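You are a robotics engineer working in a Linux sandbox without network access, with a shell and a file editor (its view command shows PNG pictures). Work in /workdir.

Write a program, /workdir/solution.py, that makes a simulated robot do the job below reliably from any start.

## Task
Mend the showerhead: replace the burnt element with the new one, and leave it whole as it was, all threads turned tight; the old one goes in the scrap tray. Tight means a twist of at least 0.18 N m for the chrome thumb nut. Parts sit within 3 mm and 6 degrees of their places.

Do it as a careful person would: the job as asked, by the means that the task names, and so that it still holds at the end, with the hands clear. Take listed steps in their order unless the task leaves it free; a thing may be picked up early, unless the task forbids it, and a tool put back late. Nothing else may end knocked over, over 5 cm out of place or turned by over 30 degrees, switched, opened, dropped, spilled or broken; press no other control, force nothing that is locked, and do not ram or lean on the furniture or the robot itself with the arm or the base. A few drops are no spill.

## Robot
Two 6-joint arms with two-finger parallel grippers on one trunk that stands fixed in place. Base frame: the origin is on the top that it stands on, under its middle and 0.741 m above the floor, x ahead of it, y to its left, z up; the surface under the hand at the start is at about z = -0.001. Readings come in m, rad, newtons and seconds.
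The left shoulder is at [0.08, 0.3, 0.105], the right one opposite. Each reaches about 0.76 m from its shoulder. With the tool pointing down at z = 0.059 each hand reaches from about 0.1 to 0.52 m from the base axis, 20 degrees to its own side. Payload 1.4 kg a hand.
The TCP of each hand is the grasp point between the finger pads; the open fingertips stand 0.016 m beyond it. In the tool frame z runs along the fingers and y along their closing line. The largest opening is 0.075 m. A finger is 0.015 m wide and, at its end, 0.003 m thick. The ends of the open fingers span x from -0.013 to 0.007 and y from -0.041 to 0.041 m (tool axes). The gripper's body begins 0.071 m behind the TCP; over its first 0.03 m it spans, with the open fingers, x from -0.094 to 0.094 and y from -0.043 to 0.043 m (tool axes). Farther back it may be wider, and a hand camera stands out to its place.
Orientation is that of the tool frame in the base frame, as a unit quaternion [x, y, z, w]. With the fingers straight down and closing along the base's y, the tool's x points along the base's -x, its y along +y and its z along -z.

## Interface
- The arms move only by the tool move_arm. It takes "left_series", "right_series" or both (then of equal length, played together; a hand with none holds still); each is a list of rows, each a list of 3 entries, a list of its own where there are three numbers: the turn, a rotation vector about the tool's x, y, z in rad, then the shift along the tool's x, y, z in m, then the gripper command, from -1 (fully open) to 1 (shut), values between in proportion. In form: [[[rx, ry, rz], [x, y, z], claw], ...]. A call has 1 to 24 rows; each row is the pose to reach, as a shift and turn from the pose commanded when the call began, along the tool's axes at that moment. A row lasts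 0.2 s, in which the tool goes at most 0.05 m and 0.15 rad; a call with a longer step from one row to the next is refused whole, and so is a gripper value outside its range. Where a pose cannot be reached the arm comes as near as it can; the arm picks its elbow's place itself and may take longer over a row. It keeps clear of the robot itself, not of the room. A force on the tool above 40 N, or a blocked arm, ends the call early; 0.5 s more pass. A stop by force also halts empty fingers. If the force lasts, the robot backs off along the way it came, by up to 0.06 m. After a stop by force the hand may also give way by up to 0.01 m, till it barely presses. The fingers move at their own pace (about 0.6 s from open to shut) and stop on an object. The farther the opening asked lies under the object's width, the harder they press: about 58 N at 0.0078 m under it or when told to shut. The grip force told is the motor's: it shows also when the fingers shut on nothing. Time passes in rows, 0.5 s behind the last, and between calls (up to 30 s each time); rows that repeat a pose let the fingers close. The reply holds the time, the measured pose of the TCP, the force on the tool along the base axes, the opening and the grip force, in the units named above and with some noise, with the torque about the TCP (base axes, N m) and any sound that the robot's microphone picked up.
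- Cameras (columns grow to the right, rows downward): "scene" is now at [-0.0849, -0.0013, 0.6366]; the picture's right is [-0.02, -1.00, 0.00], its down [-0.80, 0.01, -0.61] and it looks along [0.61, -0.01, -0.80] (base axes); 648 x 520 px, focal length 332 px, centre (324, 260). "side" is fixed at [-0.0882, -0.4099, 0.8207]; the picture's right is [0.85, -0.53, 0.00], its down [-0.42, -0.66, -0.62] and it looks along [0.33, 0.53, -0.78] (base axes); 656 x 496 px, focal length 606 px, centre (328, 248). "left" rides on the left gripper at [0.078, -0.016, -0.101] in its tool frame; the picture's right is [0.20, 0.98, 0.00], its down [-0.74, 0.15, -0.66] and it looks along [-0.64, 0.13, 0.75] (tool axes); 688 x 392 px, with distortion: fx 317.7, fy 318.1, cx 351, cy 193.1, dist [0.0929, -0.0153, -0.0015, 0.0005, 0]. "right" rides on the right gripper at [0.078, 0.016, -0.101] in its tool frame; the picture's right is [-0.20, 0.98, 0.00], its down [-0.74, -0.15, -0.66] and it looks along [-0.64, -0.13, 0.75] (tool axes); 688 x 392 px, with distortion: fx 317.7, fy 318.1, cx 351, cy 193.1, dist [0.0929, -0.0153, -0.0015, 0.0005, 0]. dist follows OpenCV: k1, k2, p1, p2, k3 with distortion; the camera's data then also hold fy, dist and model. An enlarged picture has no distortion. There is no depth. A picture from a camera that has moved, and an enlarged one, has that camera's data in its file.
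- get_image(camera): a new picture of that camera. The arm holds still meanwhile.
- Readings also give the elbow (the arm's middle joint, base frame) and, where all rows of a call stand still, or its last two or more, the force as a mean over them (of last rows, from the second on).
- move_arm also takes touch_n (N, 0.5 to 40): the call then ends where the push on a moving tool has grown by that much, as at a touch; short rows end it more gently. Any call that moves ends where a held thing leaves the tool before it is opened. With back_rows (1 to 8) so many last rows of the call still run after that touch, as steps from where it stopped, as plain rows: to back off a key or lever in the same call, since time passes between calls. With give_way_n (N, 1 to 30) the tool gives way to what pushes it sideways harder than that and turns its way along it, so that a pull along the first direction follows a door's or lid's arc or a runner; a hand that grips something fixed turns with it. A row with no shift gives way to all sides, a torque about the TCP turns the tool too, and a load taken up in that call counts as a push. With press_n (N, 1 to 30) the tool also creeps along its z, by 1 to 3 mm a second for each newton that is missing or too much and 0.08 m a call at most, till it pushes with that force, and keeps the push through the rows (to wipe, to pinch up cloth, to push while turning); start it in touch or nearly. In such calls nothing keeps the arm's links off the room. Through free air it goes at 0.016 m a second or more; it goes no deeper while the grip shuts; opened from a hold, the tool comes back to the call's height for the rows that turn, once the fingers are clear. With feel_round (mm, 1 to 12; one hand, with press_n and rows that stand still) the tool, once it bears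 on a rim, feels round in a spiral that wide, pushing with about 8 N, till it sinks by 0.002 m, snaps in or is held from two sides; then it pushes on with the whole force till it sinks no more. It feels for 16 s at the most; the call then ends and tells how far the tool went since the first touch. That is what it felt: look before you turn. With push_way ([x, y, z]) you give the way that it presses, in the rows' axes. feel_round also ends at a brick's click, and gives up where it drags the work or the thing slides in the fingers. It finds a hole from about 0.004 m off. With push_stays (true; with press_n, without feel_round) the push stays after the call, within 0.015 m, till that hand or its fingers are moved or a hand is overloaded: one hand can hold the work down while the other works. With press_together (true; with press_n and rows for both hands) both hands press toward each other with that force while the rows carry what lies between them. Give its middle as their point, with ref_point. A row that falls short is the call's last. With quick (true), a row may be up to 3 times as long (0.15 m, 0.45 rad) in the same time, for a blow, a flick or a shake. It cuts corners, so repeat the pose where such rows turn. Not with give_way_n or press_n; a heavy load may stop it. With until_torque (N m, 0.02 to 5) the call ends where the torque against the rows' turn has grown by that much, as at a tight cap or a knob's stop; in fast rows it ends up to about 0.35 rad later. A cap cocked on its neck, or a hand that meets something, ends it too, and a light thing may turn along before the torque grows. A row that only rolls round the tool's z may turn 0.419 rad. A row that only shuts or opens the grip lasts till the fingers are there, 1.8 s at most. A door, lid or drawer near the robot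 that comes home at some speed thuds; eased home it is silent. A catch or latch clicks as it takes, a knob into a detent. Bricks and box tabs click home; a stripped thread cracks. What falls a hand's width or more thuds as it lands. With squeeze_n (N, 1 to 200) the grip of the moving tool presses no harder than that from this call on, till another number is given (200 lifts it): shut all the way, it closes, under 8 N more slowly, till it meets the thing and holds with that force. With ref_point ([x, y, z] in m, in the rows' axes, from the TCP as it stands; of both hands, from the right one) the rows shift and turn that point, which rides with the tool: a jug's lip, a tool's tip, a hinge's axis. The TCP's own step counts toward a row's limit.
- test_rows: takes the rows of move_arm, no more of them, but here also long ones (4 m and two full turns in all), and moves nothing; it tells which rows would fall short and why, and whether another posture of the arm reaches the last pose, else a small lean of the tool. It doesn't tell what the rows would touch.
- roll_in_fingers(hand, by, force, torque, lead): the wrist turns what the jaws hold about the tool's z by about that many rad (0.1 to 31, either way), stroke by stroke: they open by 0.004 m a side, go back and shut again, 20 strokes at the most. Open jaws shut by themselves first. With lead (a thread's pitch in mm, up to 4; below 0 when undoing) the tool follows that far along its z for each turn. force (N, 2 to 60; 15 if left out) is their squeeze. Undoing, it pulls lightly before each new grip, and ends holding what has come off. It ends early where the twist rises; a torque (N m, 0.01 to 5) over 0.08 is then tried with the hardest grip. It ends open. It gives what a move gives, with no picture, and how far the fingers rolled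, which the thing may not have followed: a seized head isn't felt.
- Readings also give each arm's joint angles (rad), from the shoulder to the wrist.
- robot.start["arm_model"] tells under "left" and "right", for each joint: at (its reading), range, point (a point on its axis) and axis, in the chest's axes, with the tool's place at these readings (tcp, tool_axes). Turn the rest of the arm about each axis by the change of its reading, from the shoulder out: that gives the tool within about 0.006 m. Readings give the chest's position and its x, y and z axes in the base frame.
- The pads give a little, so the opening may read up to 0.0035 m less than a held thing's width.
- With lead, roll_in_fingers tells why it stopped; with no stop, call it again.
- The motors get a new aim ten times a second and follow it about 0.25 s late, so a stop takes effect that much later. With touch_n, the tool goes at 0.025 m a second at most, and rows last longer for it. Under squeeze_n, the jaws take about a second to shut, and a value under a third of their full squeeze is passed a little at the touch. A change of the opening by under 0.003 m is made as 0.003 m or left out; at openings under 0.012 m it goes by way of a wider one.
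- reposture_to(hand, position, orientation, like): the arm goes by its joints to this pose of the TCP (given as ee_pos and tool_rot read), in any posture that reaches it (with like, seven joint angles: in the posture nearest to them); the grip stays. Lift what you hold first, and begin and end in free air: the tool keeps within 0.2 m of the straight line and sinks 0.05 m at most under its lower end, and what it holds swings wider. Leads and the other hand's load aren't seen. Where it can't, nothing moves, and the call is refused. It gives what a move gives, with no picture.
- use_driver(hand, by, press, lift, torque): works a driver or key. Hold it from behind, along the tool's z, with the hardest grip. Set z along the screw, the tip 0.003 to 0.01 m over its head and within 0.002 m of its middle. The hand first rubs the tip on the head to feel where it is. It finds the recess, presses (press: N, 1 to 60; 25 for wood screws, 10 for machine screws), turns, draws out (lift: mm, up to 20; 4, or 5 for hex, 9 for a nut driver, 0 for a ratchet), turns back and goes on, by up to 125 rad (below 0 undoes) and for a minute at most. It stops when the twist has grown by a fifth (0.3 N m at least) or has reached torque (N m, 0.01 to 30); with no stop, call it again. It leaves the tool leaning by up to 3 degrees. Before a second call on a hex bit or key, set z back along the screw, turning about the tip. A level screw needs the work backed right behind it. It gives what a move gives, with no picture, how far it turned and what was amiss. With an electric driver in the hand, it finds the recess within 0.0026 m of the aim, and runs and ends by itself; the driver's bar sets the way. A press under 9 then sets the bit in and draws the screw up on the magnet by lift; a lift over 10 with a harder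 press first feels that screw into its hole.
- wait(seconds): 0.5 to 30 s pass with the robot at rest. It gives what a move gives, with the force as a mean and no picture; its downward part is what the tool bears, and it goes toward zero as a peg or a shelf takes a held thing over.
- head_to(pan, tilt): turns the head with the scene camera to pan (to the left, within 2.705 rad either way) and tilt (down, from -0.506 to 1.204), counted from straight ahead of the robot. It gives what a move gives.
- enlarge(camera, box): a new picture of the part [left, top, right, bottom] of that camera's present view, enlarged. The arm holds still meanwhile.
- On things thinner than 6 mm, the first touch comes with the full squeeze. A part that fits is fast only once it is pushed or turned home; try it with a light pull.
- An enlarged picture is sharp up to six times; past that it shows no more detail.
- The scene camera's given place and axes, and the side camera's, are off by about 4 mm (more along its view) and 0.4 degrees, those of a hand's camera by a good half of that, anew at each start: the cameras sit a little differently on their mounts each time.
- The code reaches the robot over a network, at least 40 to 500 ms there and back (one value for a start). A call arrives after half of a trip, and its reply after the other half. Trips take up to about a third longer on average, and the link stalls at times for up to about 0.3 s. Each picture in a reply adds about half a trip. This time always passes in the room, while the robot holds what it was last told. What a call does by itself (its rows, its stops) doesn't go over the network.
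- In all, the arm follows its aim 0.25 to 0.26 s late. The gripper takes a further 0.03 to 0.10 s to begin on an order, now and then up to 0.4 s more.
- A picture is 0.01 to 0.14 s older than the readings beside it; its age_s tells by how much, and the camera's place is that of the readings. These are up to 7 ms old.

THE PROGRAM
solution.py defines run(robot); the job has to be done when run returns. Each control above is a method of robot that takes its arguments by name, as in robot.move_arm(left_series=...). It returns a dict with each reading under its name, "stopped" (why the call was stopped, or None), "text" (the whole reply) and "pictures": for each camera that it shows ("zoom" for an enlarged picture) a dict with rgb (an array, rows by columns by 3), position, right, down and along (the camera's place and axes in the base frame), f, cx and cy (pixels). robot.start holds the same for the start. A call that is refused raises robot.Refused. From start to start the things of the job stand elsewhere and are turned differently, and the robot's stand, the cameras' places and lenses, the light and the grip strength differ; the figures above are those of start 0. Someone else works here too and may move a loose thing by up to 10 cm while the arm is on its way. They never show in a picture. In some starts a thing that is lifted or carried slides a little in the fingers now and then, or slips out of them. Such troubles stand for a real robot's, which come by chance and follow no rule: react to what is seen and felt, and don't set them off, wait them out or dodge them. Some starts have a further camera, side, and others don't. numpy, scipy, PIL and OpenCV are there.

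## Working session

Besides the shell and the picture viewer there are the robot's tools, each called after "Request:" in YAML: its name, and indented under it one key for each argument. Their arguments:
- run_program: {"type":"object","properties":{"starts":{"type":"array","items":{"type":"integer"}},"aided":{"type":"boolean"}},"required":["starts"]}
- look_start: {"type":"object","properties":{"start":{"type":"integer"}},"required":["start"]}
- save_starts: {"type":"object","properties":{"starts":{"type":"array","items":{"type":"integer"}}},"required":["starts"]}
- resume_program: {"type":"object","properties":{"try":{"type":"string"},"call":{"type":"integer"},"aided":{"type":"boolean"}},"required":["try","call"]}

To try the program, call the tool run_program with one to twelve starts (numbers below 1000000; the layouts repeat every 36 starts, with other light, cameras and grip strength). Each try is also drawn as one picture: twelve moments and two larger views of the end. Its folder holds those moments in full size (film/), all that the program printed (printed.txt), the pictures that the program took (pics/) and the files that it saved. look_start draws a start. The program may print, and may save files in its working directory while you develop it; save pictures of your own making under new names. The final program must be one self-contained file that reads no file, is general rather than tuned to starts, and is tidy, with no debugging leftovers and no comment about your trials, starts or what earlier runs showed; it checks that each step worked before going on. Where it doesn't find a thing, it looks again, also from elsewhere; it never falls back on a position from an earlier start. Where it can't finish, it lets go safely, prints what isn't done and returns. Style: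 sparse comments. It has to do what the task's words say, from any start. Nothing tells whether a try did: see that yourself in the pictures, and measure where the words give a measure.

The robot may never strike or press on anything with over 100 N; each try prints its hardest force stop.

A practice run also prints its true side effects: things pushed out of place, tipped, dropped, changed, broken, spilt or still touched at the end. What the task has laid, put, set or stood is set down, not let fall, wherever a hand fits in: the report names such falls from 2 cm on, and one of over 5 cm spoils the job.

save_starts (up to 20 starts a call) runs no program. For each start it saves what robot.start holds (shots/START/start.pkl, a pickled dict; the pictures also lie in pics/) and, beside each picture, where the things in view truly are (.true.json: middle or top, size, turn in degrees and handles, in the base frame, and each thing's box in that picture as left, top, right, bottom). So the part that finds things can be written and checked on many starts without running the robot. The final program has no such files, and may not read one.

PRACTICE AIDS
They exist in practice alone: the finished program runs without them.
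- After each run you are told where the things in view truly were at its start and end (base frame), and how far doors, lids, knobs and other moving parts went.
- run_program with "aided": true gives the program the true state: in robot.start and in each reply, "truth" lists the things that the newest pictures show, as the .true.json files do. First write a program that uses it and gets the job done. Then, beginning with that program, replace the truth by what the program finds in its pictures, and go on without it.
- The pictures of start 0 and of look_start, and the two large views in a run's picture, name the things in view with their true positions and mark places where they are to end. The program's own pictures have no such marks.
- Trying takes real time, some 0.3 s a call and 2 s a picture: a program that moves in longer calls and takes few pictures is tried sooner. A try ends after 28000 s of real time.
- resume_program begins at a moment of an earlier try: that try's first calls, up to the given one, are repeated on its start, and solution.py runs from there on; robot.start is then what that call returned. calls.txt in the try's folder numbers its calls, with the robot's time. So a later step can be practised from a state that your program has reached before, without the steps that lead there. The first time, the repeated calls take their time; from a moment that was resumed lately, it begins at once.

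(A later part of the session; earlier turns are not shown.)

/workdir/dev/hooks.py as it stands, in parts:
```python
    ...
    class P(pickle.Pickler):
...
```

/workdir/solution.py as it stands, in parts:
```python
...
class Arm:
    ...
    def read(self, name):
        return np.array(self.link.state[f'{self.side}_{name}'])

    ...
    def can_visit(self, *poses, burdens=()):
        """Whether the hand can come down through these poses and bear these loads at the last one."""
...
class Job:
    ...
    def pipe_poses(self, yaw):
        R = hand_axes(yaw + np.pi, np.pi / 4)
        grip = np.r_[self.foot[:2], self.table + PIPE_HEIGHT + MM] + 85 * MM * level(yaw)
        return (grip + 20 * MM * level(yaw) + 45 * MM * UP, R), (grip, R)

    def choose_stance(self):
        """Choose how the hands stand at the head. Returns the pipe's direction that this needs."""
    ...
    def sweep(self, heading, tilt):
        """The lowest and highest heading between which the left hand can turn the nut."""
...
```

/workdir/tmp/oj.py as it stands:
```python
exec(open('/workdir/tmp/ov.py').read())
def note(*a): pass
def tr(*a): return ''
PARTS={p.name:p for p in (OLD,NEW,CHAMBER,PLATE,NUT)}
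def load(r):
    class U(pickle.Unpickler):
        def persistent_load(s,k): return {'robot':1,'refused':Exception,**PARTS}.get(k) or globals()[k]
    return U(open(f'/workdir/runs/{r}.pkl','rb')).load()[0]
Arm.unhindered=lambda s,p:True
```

```bash
cd /workdir && sed -n '/^class Job/,$p' solution.py | sed -n '470,900p'; rm -rf dev_old6; cp -r dev dev_old6
```

```text
            if short > 2 * MM + 0.25 * lift:
                arm.burden = 0.0
                arm.move(aim, pace=6 * MM, free=False)
                return False
        return True

    # Steadying the head

    def pipe_poses(self, yaw):
        R = hand_axes(yaw + np.pi, np.pi / 4)
        grip = np.r_[self.foot[:2], self.table + PIPE_HEIGHT + MM] + 85 * MM * level(yaw)
        return (grip + 20 * MM * level(yaw) + 45 * MM * UP, R), (grip, R)

    def choose_stance(self):
        """Choose how the hands stand at the head. Returns the pipe's direction that this needs."""
        def cost(option):
            yaw, tilt, skew, burden = option
            return abs(wrap(yaw - self.yaw)) + 3 * max(wrap(yaw + 1.45), 0) + 0.8 * tilt + skew + 0.1 * burden

        @functools.cache
        def holds(yaw, burden):
            return all(self.right.can_visit(*self.pipe_poses(yaw + off), burdens=[burden]) for off in (-0.07, 0.07))

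        yaws = np.r_[np.arange(-2.6, -1.1, 0.08), np.clip(self.yaw, -2.6, -1.1)]
        options = itertools.product(yaws, (0.35, 0.44, 0.52, 0.6), (0, 0.15, 0.3, 0.45), (-22, -12))
        for yaw, tilt, skew, burden in sorted(options, key=cost):
            heading = yaw + np.pi / 2 - skew
            poses = [(self.foot + height * UP, hand_axes(heading, tilt)) for height in (0.182, 0.07)]
            if (all(self.left.suits(*pose) for pose in poses) and holds(yaw, burden)
                    and np.ptp(self.sweep(heading, tilt)) > 1.1 and self.left.can_visit(*poses, burdens=(-28, 24))):
                self.stance[self.left] = heading, tilt
                break
        else:
            raise Trouble('the showerhead is out of reach')
        heading = self.right.heading(self.foot)
        tilts = [t for t in (0.3, 0.4, 0.5) if self.right.suits(self.foot + 0.165 * UP, hand_axes(heading, t))]
        self.stance[self.right] = heading, min(tilts, default=0.6)
        return yaw

    def sweep(self, heading, tilt):
        """The lowest and highest heading between which the left hand can turn the nut."""
        arm, ends = self.left, []
        nearer = self.foot + 0.11 * UP + 10 * MM * level(self.yaw)
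        for offsets in (-np.arange(0.1, 1.55, 0.1), np.arange(0.1, 0.45, 0.1)):
            end = heading
            for offset in offsets:
                if not all(arm.suits(self.foot + h * UP, hand_axes(heading + offset, tilt)) for h in (0.11, 0.135)):
                    break
                end = heading + offset
            while (self.steadied and abs(end - heading) > 0.25
                   and not arm.unhindered(arm.route([(nearer, hand_axes(h, tilt)) for h in (heading, end)]))):
                end -= 0.15 * np.sign(offset)
            ends.append(end)
        return ends

    def turn_head(self, yaw, tolerance):
        """Turn the closed head on the table by its nut."""
        arm = self.left
        for _ in range(6):
            before, change = self.yaw, wrap(yaw - self.yaw)
            if abs(change) < tolerance:
                return
            if self.inspect(arm) is None:
                raise Trouble('the thumb nut cannot be made out on the head')
            heading, tilt = self.stance[arm]
            low, high = self.sweep(heading, tilt)
            change = np.clip(change, low - high, high - low)
            start = (low + high - change) / 2
            self.grasp(arm, NUT, self.foot + NUT.seat * self.axis, hand_axes(start, tilt))
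            arm.move(arm.aim()[0], hand_axes(start + change, tilt), free=False)
            self.let_go(arm, NUT.opening)
            self.park(arm)
            self.locate_head()
            self.turned += wrap(self.yaw - before)
        raise Trouble('the showerhead does not turn')

    def present_pipe(self):
        for arm in self.arms:
            self.park(arm)
        if self.stance:
            self.locate_head()
        self.turn_head(self.choose_stance(), 0.07)

    def steady(self):
        arm = self.right
        if self.steadied:
            return
        self.park(self.left)
        self.park(arm)
        self.locate_head()
        above, grip = self.pipe_poses(self.yaw)
        arm.fingers(56 * MM)
        self.travel(arm, *above)
        arm.move(*grip, 8 * MM)
        if np.linalg.norm(arm.pose()[0] - grip[0]) > 11 * MM:
            raise Trouble('the fingers are hindered at the pipe')
        arm.trim(1.5 * MM)
        arm.fingers(0, HARDEST)
        if not arm.grips(PIPE_WIDTH):
            raise Trouble('the fingers missed the pipe')
        self.steadied = True

    def unsteady(self):
        if self.steadied:
            self.park(self.left)
            self.steadied = False
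            self.let_go(self.right, 56 * MM)
            self.right.move(self.right.aim()[0] + 20 * MM * level(self.yaw) + 45 * MM * UP, pace=12 * MM)
            self.park(self.right)

    # The nut

    def stroke(self, height, start, end):
        """Grip the nut, which stands this far above its seat, and give the hand's pose for the end of the turn."""
        arm, tilt = self.left, self.stance[self.left][1]
        foot = self.foot + (NUT.seat + np.clip(height, 0, 6 * MM)) * self.axis
        grip = foot + NUT.grip * UP
        if arm.width == 0:
            self.let_go(arm, NUT.opening)
            arm.move(grip, hand_axes(start, tilt))
            self.pinch(arm, NUT, 2 * MM)
        else:
            self.grasp(arm, NUT, foot, hand_axes(start, tilt))
        return grip + (end - start) * LEAD * UP, hand_axes(end, tilt)

    def nut_height(self):
        if self.left.width == 0:
            self.let_go(self.left, NUT.opening)
        height = self.inspect(self.left)
        if height is None:
            raise Trouble('the thumb nut cannot be made out on the head')
        return height

    def unscrew(self):
        low, high = self.sweep(*self.stance[self.left])
        for _ in range(8):
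            height = self.nut_height()
            for count in range(1, 8):
                self.left.move(*self.stroke(height, low, high), free=False)
                height += (high - low) * LEAD
                if (count == 7 or height > 5.5 * MM) and self.comes_away(NUT):
                    return self.lift(self.left, NUT)
        raise Trouble('the thumb nut does not come off')

    def tighten(self, end):
        """Turn in small steps till the nut is tight or the fingers slip. Returns the greatest lasting twist."""
        arm, readings, twists = self.left, [0.0, 0.0], []
        for pose in between(arm.aim(), end, 1, 0.08):
            arm.move(*pose, free=False)
            readings.append(arm.read('torque')[2])
            twists.append(np.mean(readings[-3:]))
            if twists[-1] > 0.3 or sum(twist > 0.16 for twist in twists) > 8:
                break
        return max(twists)

    def screw_down(self):
        arm = self.left
        low, high = self.sweep(*self.stance[arm])
        for _ in range(8):
            height = self.nut_height()
            for _ in range(7):
                end = self.stroke(height, high, low)
                try:
                    arm.move(*end, free=False, until_torque=0.12)
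                    height -= (high - low) * LEAD
                    snug = arm.read('torque')[2] > 0.15 or height < -1 * MM
                except Stopped:
                    snug = True
                if snug:
                    height = self.nut_height()
                    self.twist = self.tighten(self.stroke(height, high, low))
                    if self.twist > 1.25 * TIGHT:
                        if height > 2 * MM:
                            raise Trouble('the thumb nut binds before it is down')
                        return
        raise Trouble('the thumb nut does not tighten')

    # The steps

    def find_new_element(self):
        near = next((trays[0][0] for _, trays in self.survey(self.left) if trays[0]), self.foot)
        self.park(self.left)
        for foot in self.scan(NEW.shape, near, 0.45):
            self.lies[NEW] = foot
            return
        raise Trouble('the new element was not found')

    def pull_free(self, part):
        """Draw the part out of its push fit, and leave it loose on its seat."""
        arm = self.left
        self.grasp_on_stud(arm, part)
        arm.fingers(0, HARDEST)
        start, self.link.heard = arm.pose()[0], ''
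        for force in range(4, 38, 2):
            self.bear(force)
            if 'pop' in self.link.heard or arm.pose()[0][2] > start[2] + 20 * MM:
                arm.goal = arm.reach(start + 8 * MM * UP, arm.aim()[1], arm.goal)
                self.bear(0)
                return self.let_go(arm, part.opening)
        self.bear(0)
        raise Trouble(f'the {part.name} does not come out')

    def grasp_on_stud(self, arm, part):
        grip = self.foot + (part.seat + part.grip) * self.axis
        self.grasp(arm, part, grip - part.grip * UP, hand_axes(*self.stance[arm]))

    def make_ready(self, arm, part):
        """Find a loose part and, if need be, set it upright. Returns its foot and how to turn the hand to it."""
        for _ in range(6):
            foot, axis = self.find(arm, part)
            R = self.approach(arm, part, foot) if self.stands(foot, axis) else None
            if R is not None:
                self.dropped.discard(part)
                return foot, R
            self.dropped.add(part)
            self.set_up(arm, part, foot, axis)
        raise Trouble(f'the {part.name} cannot be set upright')

    def fetch(self, arm, part):
        if not arm.part:
            self.grasp(arm, part, *self.make_ready(arm, part))
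            self.lift(arm, part)

    def lift_off(self, arm, part):
        """Lift a part off the stud, unless the body comes up with it."""
        self.grasp_on_stud(arm, part)
        start = arm.aim()[0]
        arm.move(start + 25 * MM * UP, pace=6 * MM, free=False)
        foot, _, score = arm.look(self.foot + 0.06 * UP, 0.065).search(head_shape([]), self.foot, UP, 25 * MM, 0.1)
        if score > 0.3 and foot[2] > self.foot[2] + 8 * MM:
            arm.move(start, pace=6 * MM, free=False)
            self.fast.add(part)
            raise Trouble(f'the {part.name} sits fast')
        self.lift(arm, part)

    def take_up(self, arm, part):
        """Get a part of the head into the hand."""
        if part in self.fast:
            self.steady()
            if self.on_stud(self.left, part):
                self.unscrew() if part is NUT else self.pull_free(part)
            self.fast.remove(part)
        if not arm.part:
            self.unsteady()
            if self.on_stud(arm, part):
                self.lift_off(arm, part)
        self.fetch(arm, part)

    def take_off(self, part):
        spot = self.free_spot(part)
        self.take_up(self.left, part)
        self.lay(self.left, *spot)

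    def scrap_tray(self):
        self.park(self.right)
        for _, (_, tray) in self.survey(self.right):
            if tray:
                return tray
        raise Trouble('the scrap tray was not found')

    def scrap_spot(self):
        """A place in the scrap tray, clear of where the right hand's camera comes while it holds the pipe."""
        arm = self.right
        middle, yaw, _ = self.scrap_tray()
        grip, R = self.pipe_poses(self.yaw)[1]
        eye = grip + R @ (arm.eye - arm.PAD) + 10 * MM * level(self.yaw)
        spots = [middle + turn(yaw * UP) @ [x, y, TRAY_FLOOR]
                 for x in np.arange(-4, 5) * 0.01 for y in (-0.015, 0, 0.015)]
        spots.sort(key=lambda spot: apart(spot, middle) - 5 * min(apart(spot, eye), 0.065)
                   - 2 * min(apart(spot, arm.base), 0.22))
        for spot in spots:
            R = self.approach(arm, OLD, spot)
            if R is not None:
                return spot, R
        raise Trouble('the scrap tray is out of reach')

    def scrap_element(self):
        self.take_up(self.right, OLD)
        spot, R = self.scrap_spot()
        self.lay(self.right, spot, R)
        middle, yaw, size = self.scrap_tray()
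        foot, score = self.cameras[0].look(spot, 0.08).standing(OLD.shape, spot, 0.04, 5 * MM)
        if Plan.beyond((foot if score > 0.38 else self.lies[OLD]) - middle, size, yaw) > -OLD.shape.radius:
            raise Trouble('the burnt element is not in the scrap tray')

    def aligner(self, part):
        """Measure the held part. Returns the hand's pose as a function of where the part's foot is to be."""
        arm = self.left
        p, R = arm.pose()
        upright = R @ hand_axes(0, self.stance[arm][1])[2]
        foot = p - part.grip * upright
        view = arm.look(foot + part.shape.height / 2 * upright, 1.35 * max(part.shape.radius, 22 * MM))
        fits = [view.search(part.shape, p - part.grip * axis, axis, 6 * MM, 0.05, np.arange(-4, 5, 2) * MM)
                for axis in turn(np.outer([0, -0.15, 0.15], R[:, 1])) @ upright]
        found, axis, score = best_first(fits)[0]
        if score < 0.25:
            found, axis = foot, upright
        spin = hand_axes(*self.stance[arm]) @ R.T
        spin = turn(np.cross(spin @ axis, self.axis)) @ spin

        def pose(height, shift=0.0, angle=0.0):
            whole = turn(angle * self.axis) @ spin
            return self.foot + height * self.axis + shift + whole @ (p - found), whole @ R

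        return pose

    def thread_on(self, part):
        """Bring the held part's hole over the stud and peck round it till the part sinks."""
        arm, entry = self.left, STUD_TIP - part.hole
        heading = self.stance[arm][0]
        ring = [3 * MM * level(heading + angle) for angle in np.radians([0, 180, 60, 240, 120, 300])]
        self.travel(arm, np.r_[self.foot[:2], self.clear_height(arm)], hand_axes(*self.stance[arm]))
        for shift in [0 * UP] * 2 + ring + [1.7 * turn(UP / 2) @ shift for shift in ring]:
            pose = self.aligner(part)
            arm.sidle(*pose(entry + 4 * MM, shift), drop=5 * MM)
            arm.trim(0.7 * MM, (part.hole - part.grip) * UP)
            held_up = arm.move(*pose(entry - 8 * MM, shift), 2 * MM, free=False)
            if part is not NUT and held_up < 6.5 * MM:
                held_up = arm.move(*pose(entry - 14 * MM, shift), 2 * MM, free=False) - 3 * MM
            if held_up < 5.5 * MM:
                return lambda height, angle=0.0: pose(height, shift, angle)
            arm.move(*pose(entry + 9 * MM, shift), 5 * MM, free=False)
        self.lay(arm, *self.free_spot(part))
        self.dropped.add(part)
        raise Trouble(f'the {part.name} does not go onto the stud')

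    def start_nut(self):
        arm = self.left
        heading, tilt = self.stance[arm]
        for _ in range(5):
            pose = self.thread_on(NUT)
            angles = np.linspace(0, self.sweep(heading, tilt)[0] - heading, 15)[1:]
            arm.follow(arm.route([pose(STUD_TIP - 8 * MM, angle) for angle in angles]), free=False)
            if not self.comes_away(NUT):
                return
        raise Trouble('the thumb nut does not take the thread')

    def press_home(self):
        arm = self.left
        arm.goal = arm.joints()
        arm.fingers(0, HARDEST)
        for force in range(8, 38, 3):
            if 'snap' in self.link.heard:
                break
            self.bear(-force)
        self.bear(0)
        if 'snap' not in self.link.heard and self.comes_away(NEW):
            arm.move(arm.aim()[0] - 12 * MM * UP, free=False)
            raise Trouble('the new element does not snap home')

    def put_on(self, part):
        arm = self.left
        if part is NUT:
            self.steady()
        self.link.heard = ''
        if not self.on_stud(arm, part):
            if not arm.part and part in self.dropped:
                self.make_ready(arm, part)
            if not arm.part and self.inspect(arm, finely=True) is None:
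                raise Trouble('the showerhead cannot be made out')
            self.fetch(arm, part)
            if part is NUT:
                self.steady()
                self.start_nut()
            else:
                pose = self.thread_on(part)
                arm.move(*pose(part.seat + 10 * MM), 5 * MM, free=False)
                arm.move(*pose(part.seat - 5 * MM), 3 * MM, free=False)
            arm.part = None
            self.stack.append(part)
        elif part is NEW:
            self.grasp_on_stud(arm, part)
        if part is NEW:
            self.press_home()
        if part is NUT:
            self.screw_down()
        self.let_go(arm, part.opening)
        height = self.inspect(arm)
        if height is None or height > 2.7 * MM:
            raise Trouble(f'the {part.name} does not sit in its place')

    def leave(self):
        self.unsteady()
        for arm in self.arms:
            self.park(arm)
        self.locate_head()
        self.turn_head(self.yaw - self.turned, 0.15)

    def recover(self):
        """Take stock after a mishap and free the hands that hold nothing."""
        if self.right.burden < 0:
            self.right.burden = 0.0
            self.right.play([self.right.goal + self.right.drag(self.right.goal).mean(0)] * 2)
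        self.steadied = self.steadied and self.right.grips(PIPE_WIDTH)
        for arm in self.arms:
            part = arm.part
            if part and arm.grips(part.width) or arm is self.right and self.steadied:
                continue
            if part:
                self.dropped.add(part)
                self.lies[part] = np.r_[arm.pose()[0][:2], self.table + TRAY_FLOOR / 2]
            self.let_go(arm, min(max(arm.width, arm.read('grip_width') + 20 * MM), arm.OPEN))
            self.rise(arm)

    def persist(self, step, *arguments):
        seen = []
        for tries_left in range(5, -1, -1):
            try:
                if seen:
                    self.recover()
                return step(*arguments)
            except self.troubles as trouble:
                seen.append(str(trouble))
                if not tries_left or seen.count(seen[-1]) > 1 and 'not found' in seen[-1]:
                    raise

    def unload(self, arm):
        if arm.part:
            try:
                spot = self.scrap_spot() if arm.part is OLD else self.free_spot(arm.part)
            except self.troubles:
                spot = np.r_[arm.aim()[0][:2], self.table], arm.aim()[1]
            self.lay(arm, *spot)

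    def give_up(self):
        """Set down what is held and take the hands away."""
        for action, *arguments in ([self.recover], [self.unload, self.left], [self.unload, self.right], [self.unsteady],
                                   [self.park, self.left], [self.park, self.right]):
            with contextlib.suppress(*self.troubles):
                action(*arguments)
```

Request:
run_program:
  starts: [18,19,20,21,22,23,24,25,26,27,28,29]
  aided: false

```text
start 18: the program ran to its end; ended at 1608 s after 802 calls; force stops 0; side effects: none; picture: runs/049_start18/film.png
truly, at the start (base frame, m): shower head body middle [0.244, 0.031, 0.05], turned -86.0 degrees; pale blue spray plate middle [0.242, 0.059, 0.067], turned -86.0 degrees; new element middle [0.272, 0.324, 0.016], turned 92.0 degrees; chrome thumb nut middle [0.242, 0.059, 0.103], turned -86.0 degrees; scrap tray inside top [0.3, -0.226, -0.002], turned -125.0 degrees; shower parts tray middle [0.33, 0.332, 0.001], turned -80.0 degrees; scrap tray middle [0.3, -0.226, 0.001], turned -125.0 degrees; shower head leaflet middle [0.593, 0.05, 0.127], turned -97.0 degrees
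truly, at the end (base frame, m): shower head body middle [0.252, 0.038, 0.05], turned -84.0 degrees; pale blue spray plate middle [0.249, 0.065, 0.067], turned -83.0 degrees; new element middle [0.249, 0.066, 0.053], turned 91.0 degrees; chrome thumb nut middle [0.249, 0.066, 0.103], turned -11.0 degrees; burnt element middle [0.311, -0.228, 0.016], turned -141.0 degrees; scrap tray inside top [0.3, -0.226, -0.002], turned -125.0 degrees; shower parts tray middle [0.33, 0.332, 0.001], turned -80.0 degrees; scrap tray middle [0.3, -0.226, 0.001], turned -125.0 degrees
The showerhead is mended; its thumb nut was tightened with 0.33 N m.

start 19: the program ran to its end; ended at 1412 s after 926 calls; force stops 0; side effects: none; picture: runs/049_start19/film.png
truly, at the start (base frame, m): shower head body middle [0.313, -0.041, 0.054], turned -143.0 degrees; pale blue spray plate middle [0.335, -0.024, 0.072], turned -143.0 degrees; new element middle [0.282, 0.27, 0.021], turned 30.0 degrees; chrome thumb nut middle [0.335, -0.024, 0.107], turned -143.0 degrees; scrap tray inside top [0.272, -0.258, 0.003], turned -97.0 degrees; shower parts tray middle [0.332, 0.273, 0.005], turned -102.0 degrees; scrap tray middle [0.272, -0.258, 0.005], turned -97.0 degrees; shower head leaflet middle [0.563, -0.07, 0.131], turned -102.0 degrees
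truly, at the end (base frame, m): shower head body middle [0.328, -0.044, 0.054], turned -138.0 degrees; pale blue spray plate middle [0.348, -0.025, 0.072], turned -141.0 degrees; chrome thumb nut middle [0.349, -0.025, 0.108], turned -74.0 degrees; burnt element middle [0.284, -0.257, 0.021], turned -149.0 degrees; scrap tray inside top [0.272, -0.258, 0.003], turned -97.0 degrees; scrap tray middle [0.272, -0.258, 0.005], turned -97.0 degrees; shower parts tray middle [0.332, 0.273, 0.005], turned -102.0 degrees
The showerhead is mended; its thumb nut was tightened with 0.34 N m.

start 20: the program ran to its end; ended at 1542 s after 820 calls; force stops 0; side effects: none; picture: runs/049_start20/film.png
truly, at the start (base frame, m): shower head body middle [0.257, 0.019, 0.049], turned -96.0 degrees; pale blue spray plate middle [0.26, 0.047, 0.066], turned -96.0 degrees; new element middle [0.203, 0.239, 0.015], turned -71.0 degrees; chrome thumb nut middle [0.26, 0.047, 0.102], turned -96.0 degrees; scrap tray inside top [0.251, -0.173, -0.003], turned -78.0 degrees; shower parts tray middle [0.287, 0.254, 0.0], turned -91.0 degrees; scrap tray middle [0.251, -0.173, 0.0], turned -78.0 degrees; shower head leaflet middle [0.521, 0.018, 0.126], turned -91.0 degrees
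truly, at the end (base frame, m): shower head body middle [0.27, 0.024, 0.049], turned -95.0 degrees; pale blue spray plate middle [0.273, 0.053, 0.066], turned -102.0 degrees; new element middle [0.273, 0.052, 0.052], turned -85.0 degrees; chrome thumb nut middle [0.273, 0.052, 0.102], turned -15.0 degrees; burnt element middle [0.301, -0.177, 0.015], turned -133.0 degrees; scrap tray inside top [0.251, -0.173, -0.003], turned -78.0 degrees; shower parts tray middle [0.287, 0.254, 0.0], turned -91.0 degrees; scrap tray middle [0.251, -0.173, 0.0], turned -78.0 degrees
The showerhead is mended; its thumb nut was tightened with 0.34 N m.

start 21: the program ran to its end; ended at 1468 s after 845 calls; force stops 0; side effects: none; picture: runs/049_start21/film.png
truly, at the start (base frame, m): shower head body middle [0.371, 0.021, 0.051], turned -84.0 degrees; pale blue spray plate middle [0.369, 0.049, 0.068], turned -84.0 degrees; new element middle [0.281, 0.27, 0.017], turned 98.0 degrees; chrome thumb nut middle [0.369, 0.049, 0.104], turned -84.0 degrees; scrap tray inside top [0.246, -0.204, -0.001], turned -109.0 degrees; shower parts tray middle [0.31, 0.274, 0.002], turned -105.0 degrees; scrap tray middle [0.246, -0.204, 0.002], turned -109.0 degrees; shower head leaflet middle [0.563, 0.005, 0.128], turned -95.0 degrees
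truly, at the end (base frame, m): shower head body middle [0.374, 0.019, 0.051], turned -90.0 degrees; pale blue spray plate middle [0.374, 0.048, 0.068], turned -97.0 degrees; new element middle [0.374, 0.047, 0.053], turned 115.0 degrees; chrome thumb nut middle [0.374, 0.047, 0.104], turned -1.0 degrees; burnt element middle [0.243, -0.2, 0.017], turned -123.0 degrees; scrap tray inside top [0.246, -0.204, -0.001], turned -109.0 degrees; shower parts tray middle [0.31, 0.274, 0.002], turned -105.0 degrees; scrap tray middle [0.246, -0.204, 0.002], turned -109.0 degrees
The showerhead is mended; its thumb nut was tightened with 0.31 N m.

start 22: the program ran to its end; ended at 162 s after 85 calls; force stops 0; side effects: none; picture: runs/049_start22/film.png
truly, at the start (base frame, m): shower head body middle [0.221, -0.174, 0.046], turned -85.0 degrees; pale blue spray plate middle [0.219, -0.146, 0.063], turned -85.0 degrees; new element middle [0.248, 0.11, 0.012], turned 33.0 degrees; chrome thumb nut middle [0.219, -0.146, 0.099], turned -85.0 degrees; scrap tray inside top [0.358, -0.447, -0.006], turned -116.0 degrees; shower head leaflet middle [0.578, -0.198, 0.123], turned -90.0 degrees; scrap tray middle [0.358, -0.447, -0.003], turned -116.0 degrees; shower parts tray middle [0.265, 0.105, -0.003], turned -91.0 degrees
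truly, at the end (base frame, m): shower head body middle [0.221, -0.174, 0.046], turned -85.0 degrees; pale blue spray plate middle [0.219, -0.146, 0.063], turned -85.0 degrees; new element middle [0.248, 0.11, 0.012], turned 33.0 degrees; chrome thumb nut middle [0.219, -0.146, 0.099], turned -85.0 degrees; scrap tray inside top [0.358, -0.447, -0.006], turned -116.0 degrees; scrap tray middle [0.358, -0.447, -0.003], turned -116.0 degrees
Stopped: the showerhead is out of reach. Not done: turning the pipe to hand, taking off the thumb nut, taking off the spray plate, taking off the heating chamber, scrapping the burnt element, fitting the new element, fitting the heating chamber, fitting the spray plate, fitting the thumb nut, leaving the showerhead as it stood.

start 23: the program ran to its end; ended at 1299 s after 799 calls; force stops 0; side effects: none; picture: runs/049_start23/film.png
truly, at the start (base frame, m): shower head body middle [0.308, 0.079, 0.048], turned -82.0 degrees; pale blue spray plate middle [0.304, 0.107, 0.066], turned -82.0 degrees; new element middle [0.218, 0.343, 0.015], turned 71.0 degrees; chrome thumb nut middle [0.304, 0.107, 0.102], turned -82.0 degrees; scrap tray inside top [0.253, -0.144, -0.003], turned -99.0 degrees; shower parts tray middle [0.278, 0.338, -0.001], turned -89.0 degrees; scrap tray middle [0.253, -0.144, -0.001], turned -99.0 degrees; shower head leaflet middle [0.517, 0.067, 0.126], turned -93.0 degrees
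truly, at the end (base frame, m): shower head body middle [0.315, 0.082, 0.048], turned -84.0 degrees; pale blue spray plate middle [0.312, 0.109, 0.066], turned -85.0 degrees; new element middle [0.312, 0.11, 0.051], turned 26.0 degrees; chrome thumb nut middle [0.312, 0.11, 0.102], turned 0.0 degrees; burnt element middle [0.252, -0.144, 0.015], turned -113.0 degrees; scrap tray inside top [0.253, -0.144, -0.003], turned -99.0 degrees; shower parts tray middle [0.278, 0.338, -0.001], turned -89.0 degrees; scrap tray middle [0.253, -0.144, -0.001], turned -99.0 degrees
The showerhead is mended; its thumb nut was tightened with 0.30 N m.

start 24: the program ran to its end; ended at 2187 s after 1231 calls; force stops 0; side effects: none; picture: runs/049_start24/film.png
truly, at the start (base frame, m): shower head body middle [0.31, -0.21, 0.047], turned -80.0 degrees; pale blue spray plate middle [0.305, -0.183, 0.064], turned -80.0 degrees; new element middle [0.209, 0.05, 0.013], turned 37.0 degrees; chrome thumb nut middle [0.305, -0.183, 0.1], turned -80.0 degrees; scrap tray inside top [0.263, -0.432, -0.005], turned -110.0 degrees; shower head leaflet middle [0.552, -0.21, 0.124], turned -88.0 degrees; scrap tray middle [0.263, -0.432, -0.002], turned -110.0 degrees; shower parts tray middle [0.188, 0.107, -0.002], turned -80.0 degrees
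truly, at the end (base frame, m): shower head body middle [0.315, -0.191, 0.047], turned -83.0 degrees; pale blue spray plate middle [0.311, -0.163, 0.064], turned -85.0 degrees; chrome thumb nut middle [0.312, -0.163, 0.1], turned -97.0 degrees; burnt element middle [0.266, -0.431, 0.013], turned -178.0 degrees; scrap tray inside top [0.263, -0.432, -0.005], turned -110.0 degrees; scrap tray middle [0.263, -0.432, -0.002], turned -110.0 degrees
The showerhead is mended; its thumb nut was tightened with 0.34 N m.

start 25: the program ran to its end; ended at 1374 s after 859 calls; force stops 0; side effects: none; picture: runs/049_start25/film.png
truly, at the start (base frame, m): shower head body middle [0.257, -0.023, 0.053], turned -114.0 degrees; pale blue spray plate middle [0.268, 0.002, 0.07], turned -114.0 degrees; new element middle [0.265, 0.256, 0.019], turned -86.0 degrees; chrome thumb nut middle [0.268, 0.002, 0.106], turned -114.0 degrees; scrap tray inside top [0.306, -0.224, 0.001], turned -94.0 degrees; shower parts tray middle [0.298, 0.237, 0.004], turned -87.0 degrees; scrap tray middle [0.306, -0.224, 0.004], turned -94.0 degrees; shower head leaflet middle [0.59, 0.0, 0.13], turned -78.0 degrees
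truly, at the end (base frame, m): shower head body middle [0.272, -0.019, 0.053], turned -114.0 degrees; pale blue spray plate middle [0.284, 0.007, 0.07], turned -114.0 degrees; new element middle [0.284, 0.007, 0.056], turned -123.0 degrees; chrome thumb nut middle [0.284, 0.007, 0.106], turned -130.0 degrees; burnt element middle [0.315, -0.225, 0.019], turned -142.0 degrees; scrap tray inside top [0.306, -0.224, 0.001], turned -94.0 degrees; shower parts tray middle [0.298, 0.237, 0.004], turned -87.0 degrees; scrap tray middle [0.306, -0.224, 0.004], turned -94.0 degrees
The showerhead is mended; its thumb nut was tightened with 0.34 N m.

start 26: the program ran to its end; ended at 1502 s after 863 calls; force stops 0; side effects: none; picture: runs/049_start26/film.png
truly, at the start (base frame, m): shower head body middle [0.33, 0.065, 0.052], turned -53.0 degrees; pale blue spray plate middle [0.314, 0.087, 0.07], turned -53.0 degrees; new element middle [0.26, 0.24, 0.019], turned 78.0 degrees; chrome thumb nut middle [0.314, 0.087, 0.106], turned -53.0 degrees; scrap tray inside top [0.269, -0.182, 0.001], turned -66.0 degrees; shower parts tray middle [0.332, 0.283, 0.003], turned -95.0 degrees; scrap tray middle [0.269, -0.182, 0.003], turned -66.0 degrees; shower head leaflet middle [0.561, 0.015, 0.13], turned -98.0 degrees
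truly, at the end (base frame, m): shower head body middle [0.344, 0.074, 0.052], turned -51.0 degrees; pale blue spray plate middle [0.326, 0.096, 0.07], turned -43.0 degrees; new element middle [0.326, 0.095, 0.055], turned 134.0 degrees; chrome thumb nut middle [0.326, 0.095, 0.106], turned 26.0 degrees; burnt element middle [0.282, -0.182, 0.019], turned -114.0 degrees; scrap tray inside top [0.269, -0.182, 0.001], turned -66.0 degrees; shower parts tray middle [0.332, 0.283, 0.003], turned -95.0 degrees; scrap tray middle [0.269, -0.182, 0.003], turned -66.0 degrees
The showerhead is mended; its thumb nut was tightened with 0.32 N m.

start 27: the program ran to its end; ended at 1627 s after 812 calls; force stops 0; side effects: none; picture: runs/049_start27/film.png
truly, at the start (base frame, m): shower head body middle [0.187, 0.034, 0.053], turned -88.0 degrees; pale blue spray plate middle [0.186, 0.062, 0.07], turned -88.0 degrees; new element middle [0.225, 0.278, 0.019], turned -162.0 degrees; chrome thumb nut middle [0.186, 0.062, 0.106], turned -88.0 degrees; scrap tray inside top [0.263, -0.164, 0.001], turned -106.0 degrees; shower parts tray middle [0.256, 0.307, 0.004], turned -86.0 degrees; scrap tray middle [0.263, -0.164, 0.004], turned -106.0 degrees; shower head leaflet middle [0.558, -0.022, 0.13], turned -86.0 degrees
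truly, at the end (base frame, m): shower head body middle [0.192, 0.038, 0.053], turned -86.0 degrees; pale blue spray plate middle [0.19, 0.067, 0.07], turned -107.0 degrees; new element middle [0.19, 0.066, 0.056], turned 172.0 degrees; chrome thumb nut middle [0.19, 0.066, 0.106], turned -10.0 degrees; burnt element middle [0.275, -0.163, 0.019], turned -125.0 degrees; scrap tray inside top [0.263, -0.164, 0.001], turned -106.0 degrees; shower parts tray middle [0.256, 0.307, 0.004], turned -86.0 degrees; scrap tray middle [0.263, -0.164, 0.004], turned -106.0 degrees
The showerhead is mended; its thumb nut was tightened with 0.33 N m.

start 28: the program ran to its end; ended at 1475 s after 827 calls; force stops 0; side effects: none; picture: runs/049_start28/film.png
truly, at the start (base frame, m): shower head body middle [0.264, -0.056, 0.053], turned -110.0 degrees; pale blue spray plate middle [0.274, -0.029, 0.071], turned -110.0 degrees; new element middle [0.271, 0.17, 0.02], turned 121.0 degrees; chrome thumb nut middle [0.274, -0.029, 0.107], turned -110.0 degrees; scrap tray inside top [0.295, -0.283, 0.002], turned -103.0 degrees; scrap tray middle [0.295, -0.283, 0.004], turned -103.0 degrees; shower parts tray middle [0.284, 0.187, 0.004], turned -87.0 degrees; shower head leaflet middle [0.557, 0.041, 0.13], turned -84.0 degrees
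truly, at the end (base frame, m): shower head body middle [0.273, -0.054, 0.053], turned -105.0 degrees; pale blue spray plate middle [0.28, -0.027, 0.071], turned -99.0 degrees; chrome thumb nut middle [0.28, -0.027, 0.107], turned -117.0 degrees; burnt element middle [0.296, -0.285, 0.02], turned -152.0 degrees; scrap tray inside top [0.295, -0.283, 0.002], turned -103.0 degrees; scrap tray middle [0.295, -0.283, 0.004], turned -103.0 degrees; shower parts tray middle [0.284, 0.187, 0.004], turned -87.0 degrees
The showerhead is mended; its thumb nut was tightened with 0.32 N m.

start 29: the program ran to its end; ended at 1466 s after 845 calls; force stops 0; side effects: none; picture: runs/049_start29/film.png
truly, at the start (base frame, m): shower head body middle [0.34, -0.012, 0.055], turned -83.0 degrees; pale blue spray plate middle [0.336, 0.016, 0.073], turned -83.0 degrees; new element middle [0.251, 0.265, 0.022], turned 148.0 degrees; chrome thumb nut middle [0.336, 0.016, 0.109], turned -83.0 degrees; scrap tray inside top [0.307, -0.219, 0.004], turned -61.0 degrees; shower parts tray middle [0.292, 0.278, 0.006], turned -92.0 degrees; scrap tray middle [0.307, -0.219, 0.006], turned -61.0 degrees; shower head leaflet middle [0.553, -0.055, 0.132], turned -91.0 degrees
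truly, at the end (base frame, m): shower head body middle [0.345, -0.009, 0.055], turned -82.0 degrees; pale blue spray plate middle [0.34, 0.019, 0.073], turned -81.0 degrees; new element middle [0.341, 0.019, 0.058], turned 142.0 degrees; chrome thumb nut middle [0.341, 0.019, 0.109], turned 0.0 degrees; burnt element middle [0.286, -0.211, 0.022], turned -110.0 degrees; scrap tray inside top [0.307, -0.219, 0.004], turned -61.0 degrees; shower parts tray middle [0.293, 0.278, 0.006], turned -92.0 degrees; scrap tray middle [0.307, -0.219, 0.006], turned -61.0 degrees
The showerhead is mended; its thumb nut was tightened with 0.32 N m.
```

View /workdir/runs/049_start22/film.png

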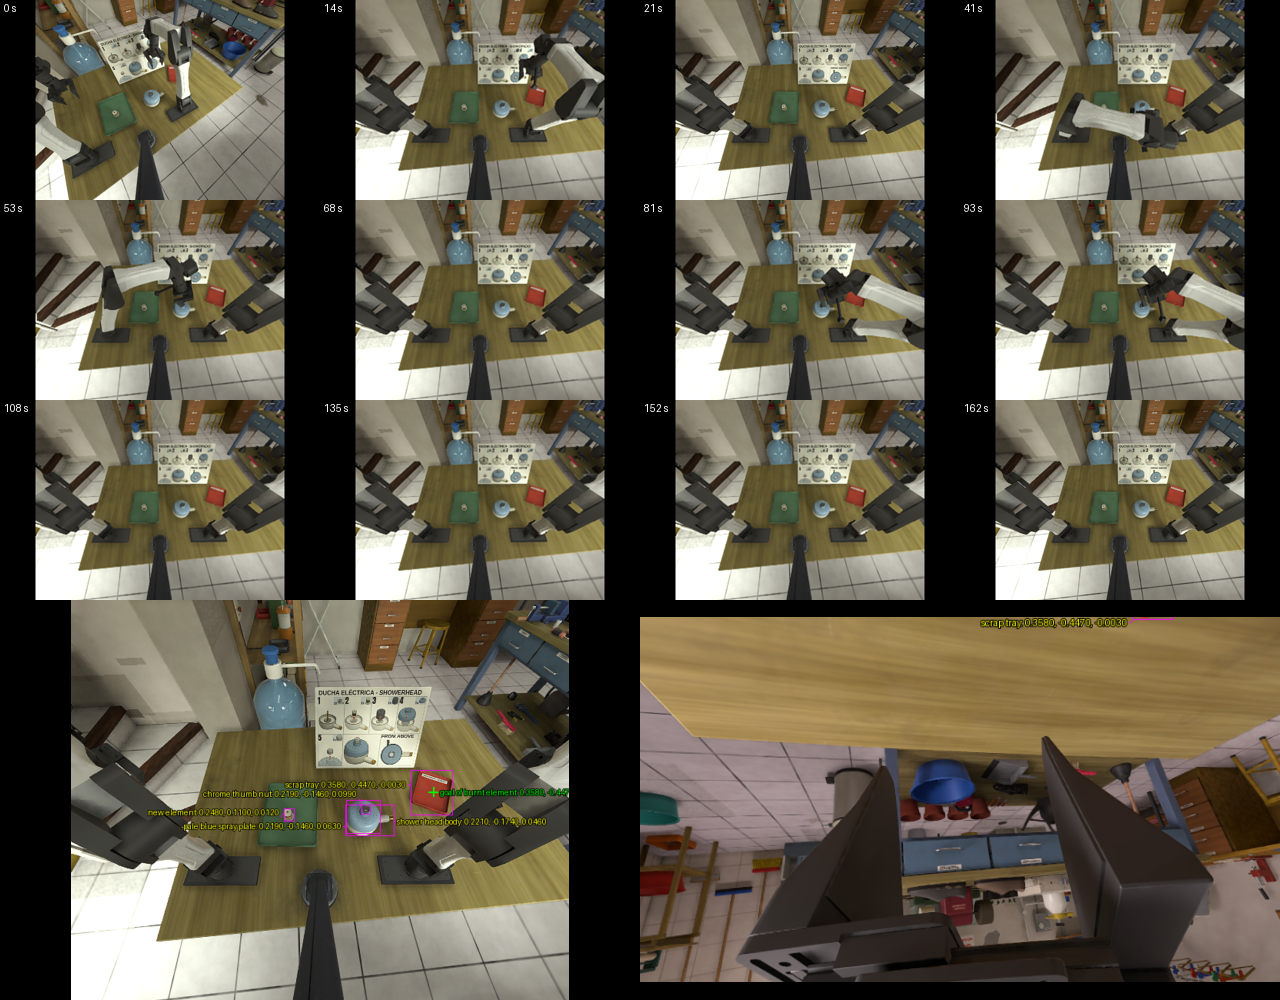

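View /workdir/runs/049_start24/film.png

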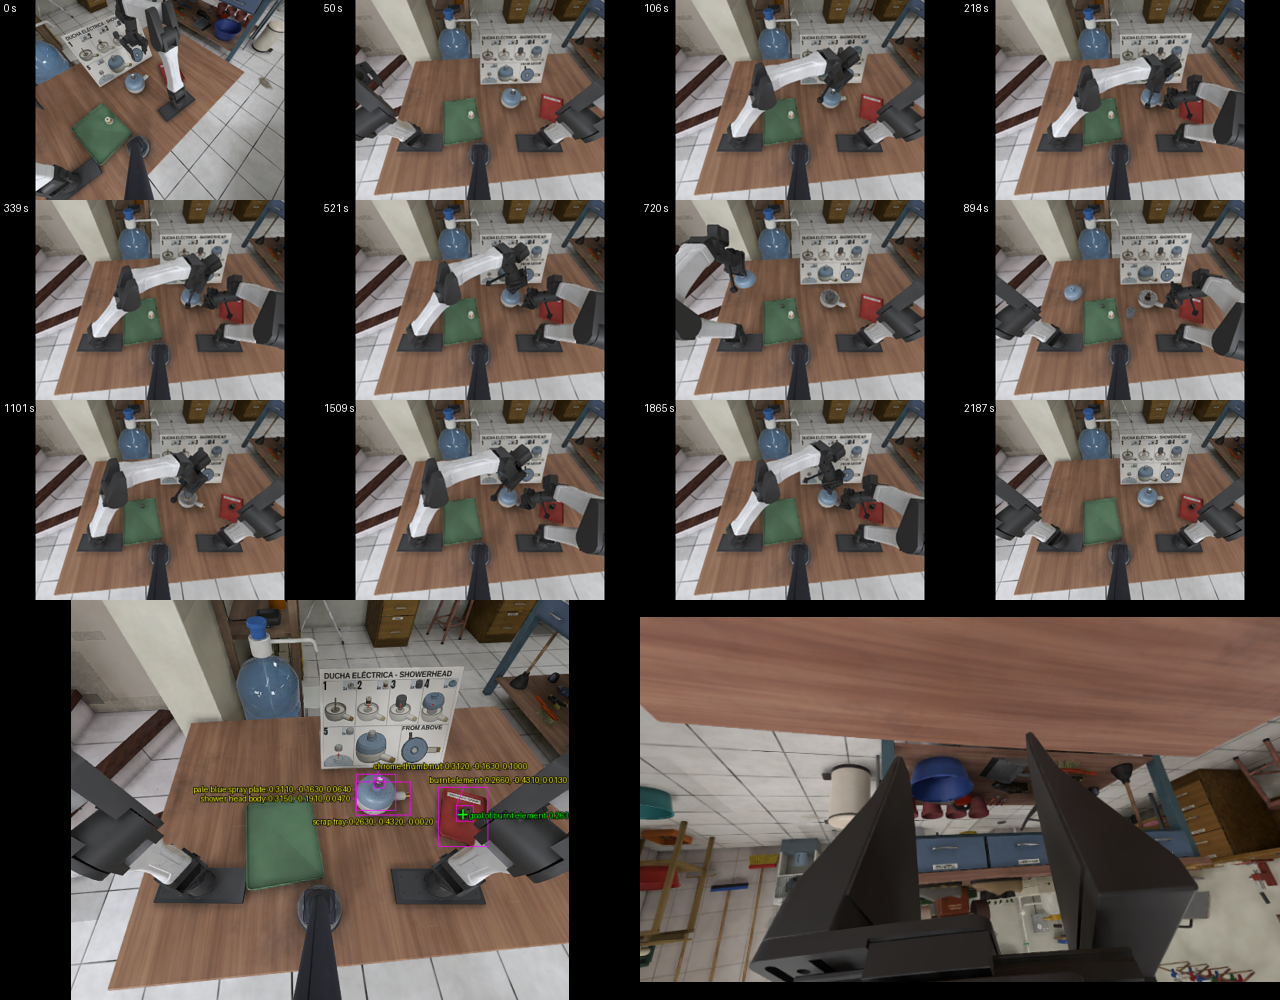

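```bash
cd /workdir; for s in 18 19 20 21 23 24 25 26 27 28 29; do echo $s $(grep -c . runs/049_start$s/calls.txt) $(grep -ci "left the tool" runs/049_start$s/calls.txt) $(grep -ci "thud" runs/049_start$s/calls.txt) $(grep -ci "crack" runs/049_start$s/calls.txt); done; head -5 runs/049_start24/calls.txt; cat runs/049_start24/printed.txt
```

```text
18 802 0 0 0
19 926 0 0 0
20 820 0 0 0
21 845 0 0 0
23 799 0 0 0
24 1231 0 0 0
25 859 0 0 0
26 863 0 0 0
27 812 0 0 0
28 827 0 0 0
29 845 0 0 0
1 1.7 s head_to
2 3.0 s reposture_to
3 4.2 s move_arm
4 4.4 s test_rows
5 8.2 s move_arm
The showerhead is mended; its thumb nut was tightened with 0.34 N m.
```

```bash
cd /workdir && cp solution.py tmp/final049.py && ./mk.sh >/dev/null 2>&1; cat > tmp/t11.py <<'E'
exec(open('/workdir/tmp/oj.py').read())
from multiprocessing import Pool
J=load('043_start13/c1')
for a in J.arms: a.error[:]=0
def f(xy):
    J.foot=np.r_[xy,-.005]; J.table=-.005; J.yaw=-1.5
    try:
        y=J.choose_stance(); h,t=J.stance[J.left]
        return f'{np.degrees(y):4.0f}/{t*100:2.0f}/{(y+np.pi/2-h)*100:2.0f}/{np.ptp(J.sweep(h,t)):.1f}'
    except Trouble:
        ok=[y for y in np.arange(-2.6,-1.1,.08) if all(J.right.can_visit(*J.pipe_poses(y+o)) for o in(-.07,.07))]
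        return f'   no {"left " if ok else "right"}   '
xs=np.arange(.17,.4,.03); ys=np.arange(.28,-.26,-.04)
with Pool(8) as P: r=P.map(f,[(x,y) for y in ys for x in xs])
print('     ',*(f'{x:14.2f}' for x in xs))
for i,y in enumerate(ys): print(f'{y:5.2f}',*r[i*len(xs):(i+1)*len(xs)])
E
nproc; time python tmp/t11.py; cat dev/hooks.py dev/main.py mk.sh
```

```text
2
                0.17           0.20           0.23           0.26           0.29           0.32           0.35           0.38
 0.28    no left        no left        no left        no left      -86/35/ 0/1.9  -86/35/ 0/1.9  -86/35/ 0/1.9  -86/35/ 0/1.9
 0.24    no left        no left        no left     -108/35/45/1.2  -86/35/ 0/1.9  -86/35/ 0/1.9  -86/35/ 0/1.9  -86/35/ 0/1.9
 0.20    no left        no left        no left      -86/35/ 0/1.9  -86/35/ 0/1.9  -86/35/ 0/1.9  -86/35/ 0/1.9  -86/35/ 0/1.9
 0.16    no left        no left      -86/35/ 0/1.9  -86/35/ 0/1.9  -86/35/ 0/1.9  -86/35/ 0/1.9  -86/35/ 0/1.9  -86/35/ 0/1.9
 0.12  -86/35/ 0/1.3  -86/35/ 0/1.9  -86/35/ 0/1.9  -86/35/ 0/1.9  -86/35/ 0/1.9  -86/35/ 0/1.9  -86/35/ 0/1.9  -86/35/ 0/1.9
 0.08  -86/35/ 0/1.5  -86/35/ 0/1.9  -86/35/ 0/1.9  -86/35/ 0/1.9  -86/35/ 0/1.9  -86/35/ 0/1.9  -86/35/ 0/1.9  -86/35/ 0/1.9
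 0.04  -89/35/30/1.5  -86/35/ 0/1.9  -86/35/ 0/1.9  -86/35/ 0/1.9  -86/35/ 0/1.9  -86/35/ 0/1.9  -86/35/ 0/1.9  -86/35/ 0/1.9
 0.00 -126/35/ 0/1.5  -89/35/ 0/1.9  -86/35/ 0/1.9  -86/35/ 0/1.9  -86/35/ 0/1.9  -86/35/ 0/1.9  -86/44/ 0/1.9  -86/44/ 0/1.9
-0.04 -135/35/ 0/1.5  -89/35/15/1.9  -89/44/ 0/1.8  -89/44/ 0/1.9  -89/44/ 0/1.9  -89/44/ 0/1.8  -86/52/ 0/1.8  -89/52/ 0/1.8
-0.08 -144/35/ 0/1.7  -86/52/15/1.7  -89/60/ 0/1.7  -89/60/ 0/1.7  -89/60/ 0/1.7  -89/60/ 0/1.7  -89/60/ 0/1.7  -94/60/ 0/1.7
-0.12    no right       no right     -89/60/15/1.7  -89/60/15/1.7  -89/60/15/1.7  -94/60/15/1.8  -89/60/30/1.8  -89/60/45/1.6
-0.16    no right       no right       no right    -108/60/15/1.8  -99/60/30/1.8  -99/60/45/1.7    no left        no left    
-0.20    no right       no right       no right       no right       no left        no left        no left        no left    
-0.24    no right       no right       no right       no right       no right       no left        no left        no left    

import pickle, time, traceback
np.set_printoptions(precision=3, suppress=True, linewidth=200)
def note(*a):
    with open('dbg.txt','a') as f: print(*a, file=f)
TRUTH={}; NCALL=[0]; VIEWS=[]
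_call=Link.call
def call(self,name,**k):
    NCALL[0]+=1; r=_call(self,name,**k)
    for t in r.get('truth',[]):
        o=TRUTH.get(t['name'])
        if o and o['centre'][2]<.12 and 'centre' in t and 'centre' in o and np.linalg.norm(np.subtract(t['centre'],o['centre']))>.02 and min(np.linalg.norm(np.subtract(t['centre'],self.state[s+'_ee_pos'])) for s in('left','right'))>.06: note('MOVED',NCALL[0],t['name'],o['centre'],t['centre'],t.get('tilt'))
        if 'centre' in t: TRUTH[t['name']]=t
    if r['stopped']: note('STOP',NCALL[0],r['stopped'],r.get('left_ee_pos'),r.get('right_ee_pos'))
    if r.get('heard'): note('HEARD',NCALL[0],r['heard'])
    return r
Link.call=call
def st(a): return f"#{NCALL[0]} miss={((a.pose()[0]-a.aim()[0])*1000).round(1)} F={a.read('force')} Tz={a.read('torque')[2]} w={a.read('grip_width')*1000:.1f}"
def tr(*keys): return ' | '.join(f"{n.split()[0 if 'element' in n else -1]}:{(np.array(t['centre'])*1000).round().astype(int)} y{t['yaw']:.0f} t{t.get('tilt')}" for k in keys for n,t in TRUTH.items() if k in n)
def keep(tag,v):
    VIEWS.append((f'{tag} {NCALL[0]}',dict(rgb=v.rgb,position=v.eye,right=v.axes[0],down=v.axes[1],along=v.axes[2],f=v.f,cx=v.centre[0]+.5,cy=v.centre[1]+.5),dict(TRUTH))); return v
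PARTS={p.name:p for p in (OLD,NEW,CHAMBER,PLATE,NUT)}
def run(robot):
    class P(pickle.Pickler):
        def persistent_id(s,o):
            if o is robot: return 'robot'
            if o is robot.Refused: return 'refused'
            if isinstance(o,Part): return o.name
            if isinstance(o,type) and o in (Job,Arm,Link,Camera,Trouble): return o.__name__
    class U(pickle.Unpickler):
        def persistent_load(s,k): return {'robot':robot,'refused':robot.Refused,**PARTS}.get(k) or globals()[k]
    first=0
    if RESUME:
        job,first,NCALL[0],t=U(open(RESUME,'rb')).load(); TRUTH.update(t); job.link.state.update(robot.start)
    else: job=Job(robot)
    try:
        for i,(name,*step) in list(enumerate(job.steps()))[first:]:
            P(open(f'c{i}.pkl','wb')).dump((job,i,NCALL[0],TRUTH)); note('==',i,name,NCALL[0],job.link.state['time'])
            job.persist(*step)
        note('== DONE',NCALL[0],tr(''))
    except Exception: note('== FAIL',traceback.format_exc())
    pickle.dump(VIEWS,open('views.pkl','wb'))


def run(robot):
    job = Job(robot)
    steps = job.steps()
    for done, (_, *step) in enumerate(steps):
        try:
            job.persist(*step)
        except job.troubles as trouble:
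            job.give_up()
            print(f'Stopped: {trouble}. Not done: {", ".join(name for name, *_ in steps[done:])}.')
            return
    print(f'The showerhead is mended; its thumb nut was tightened with {job.twist:.2f} N m.')
cd /workdir; cat dev/vis.py dev/shapes.py dev/scene.py dev/arm.py dev/job.py dev/hooks.py > solution.py; echo "RESUME='${1:+/workdir/runs/$1.pkl}'" >> solution.py; python -c "import solution"
real	2m16.216s
user	4m27.847s
sys	0m0.115s
```

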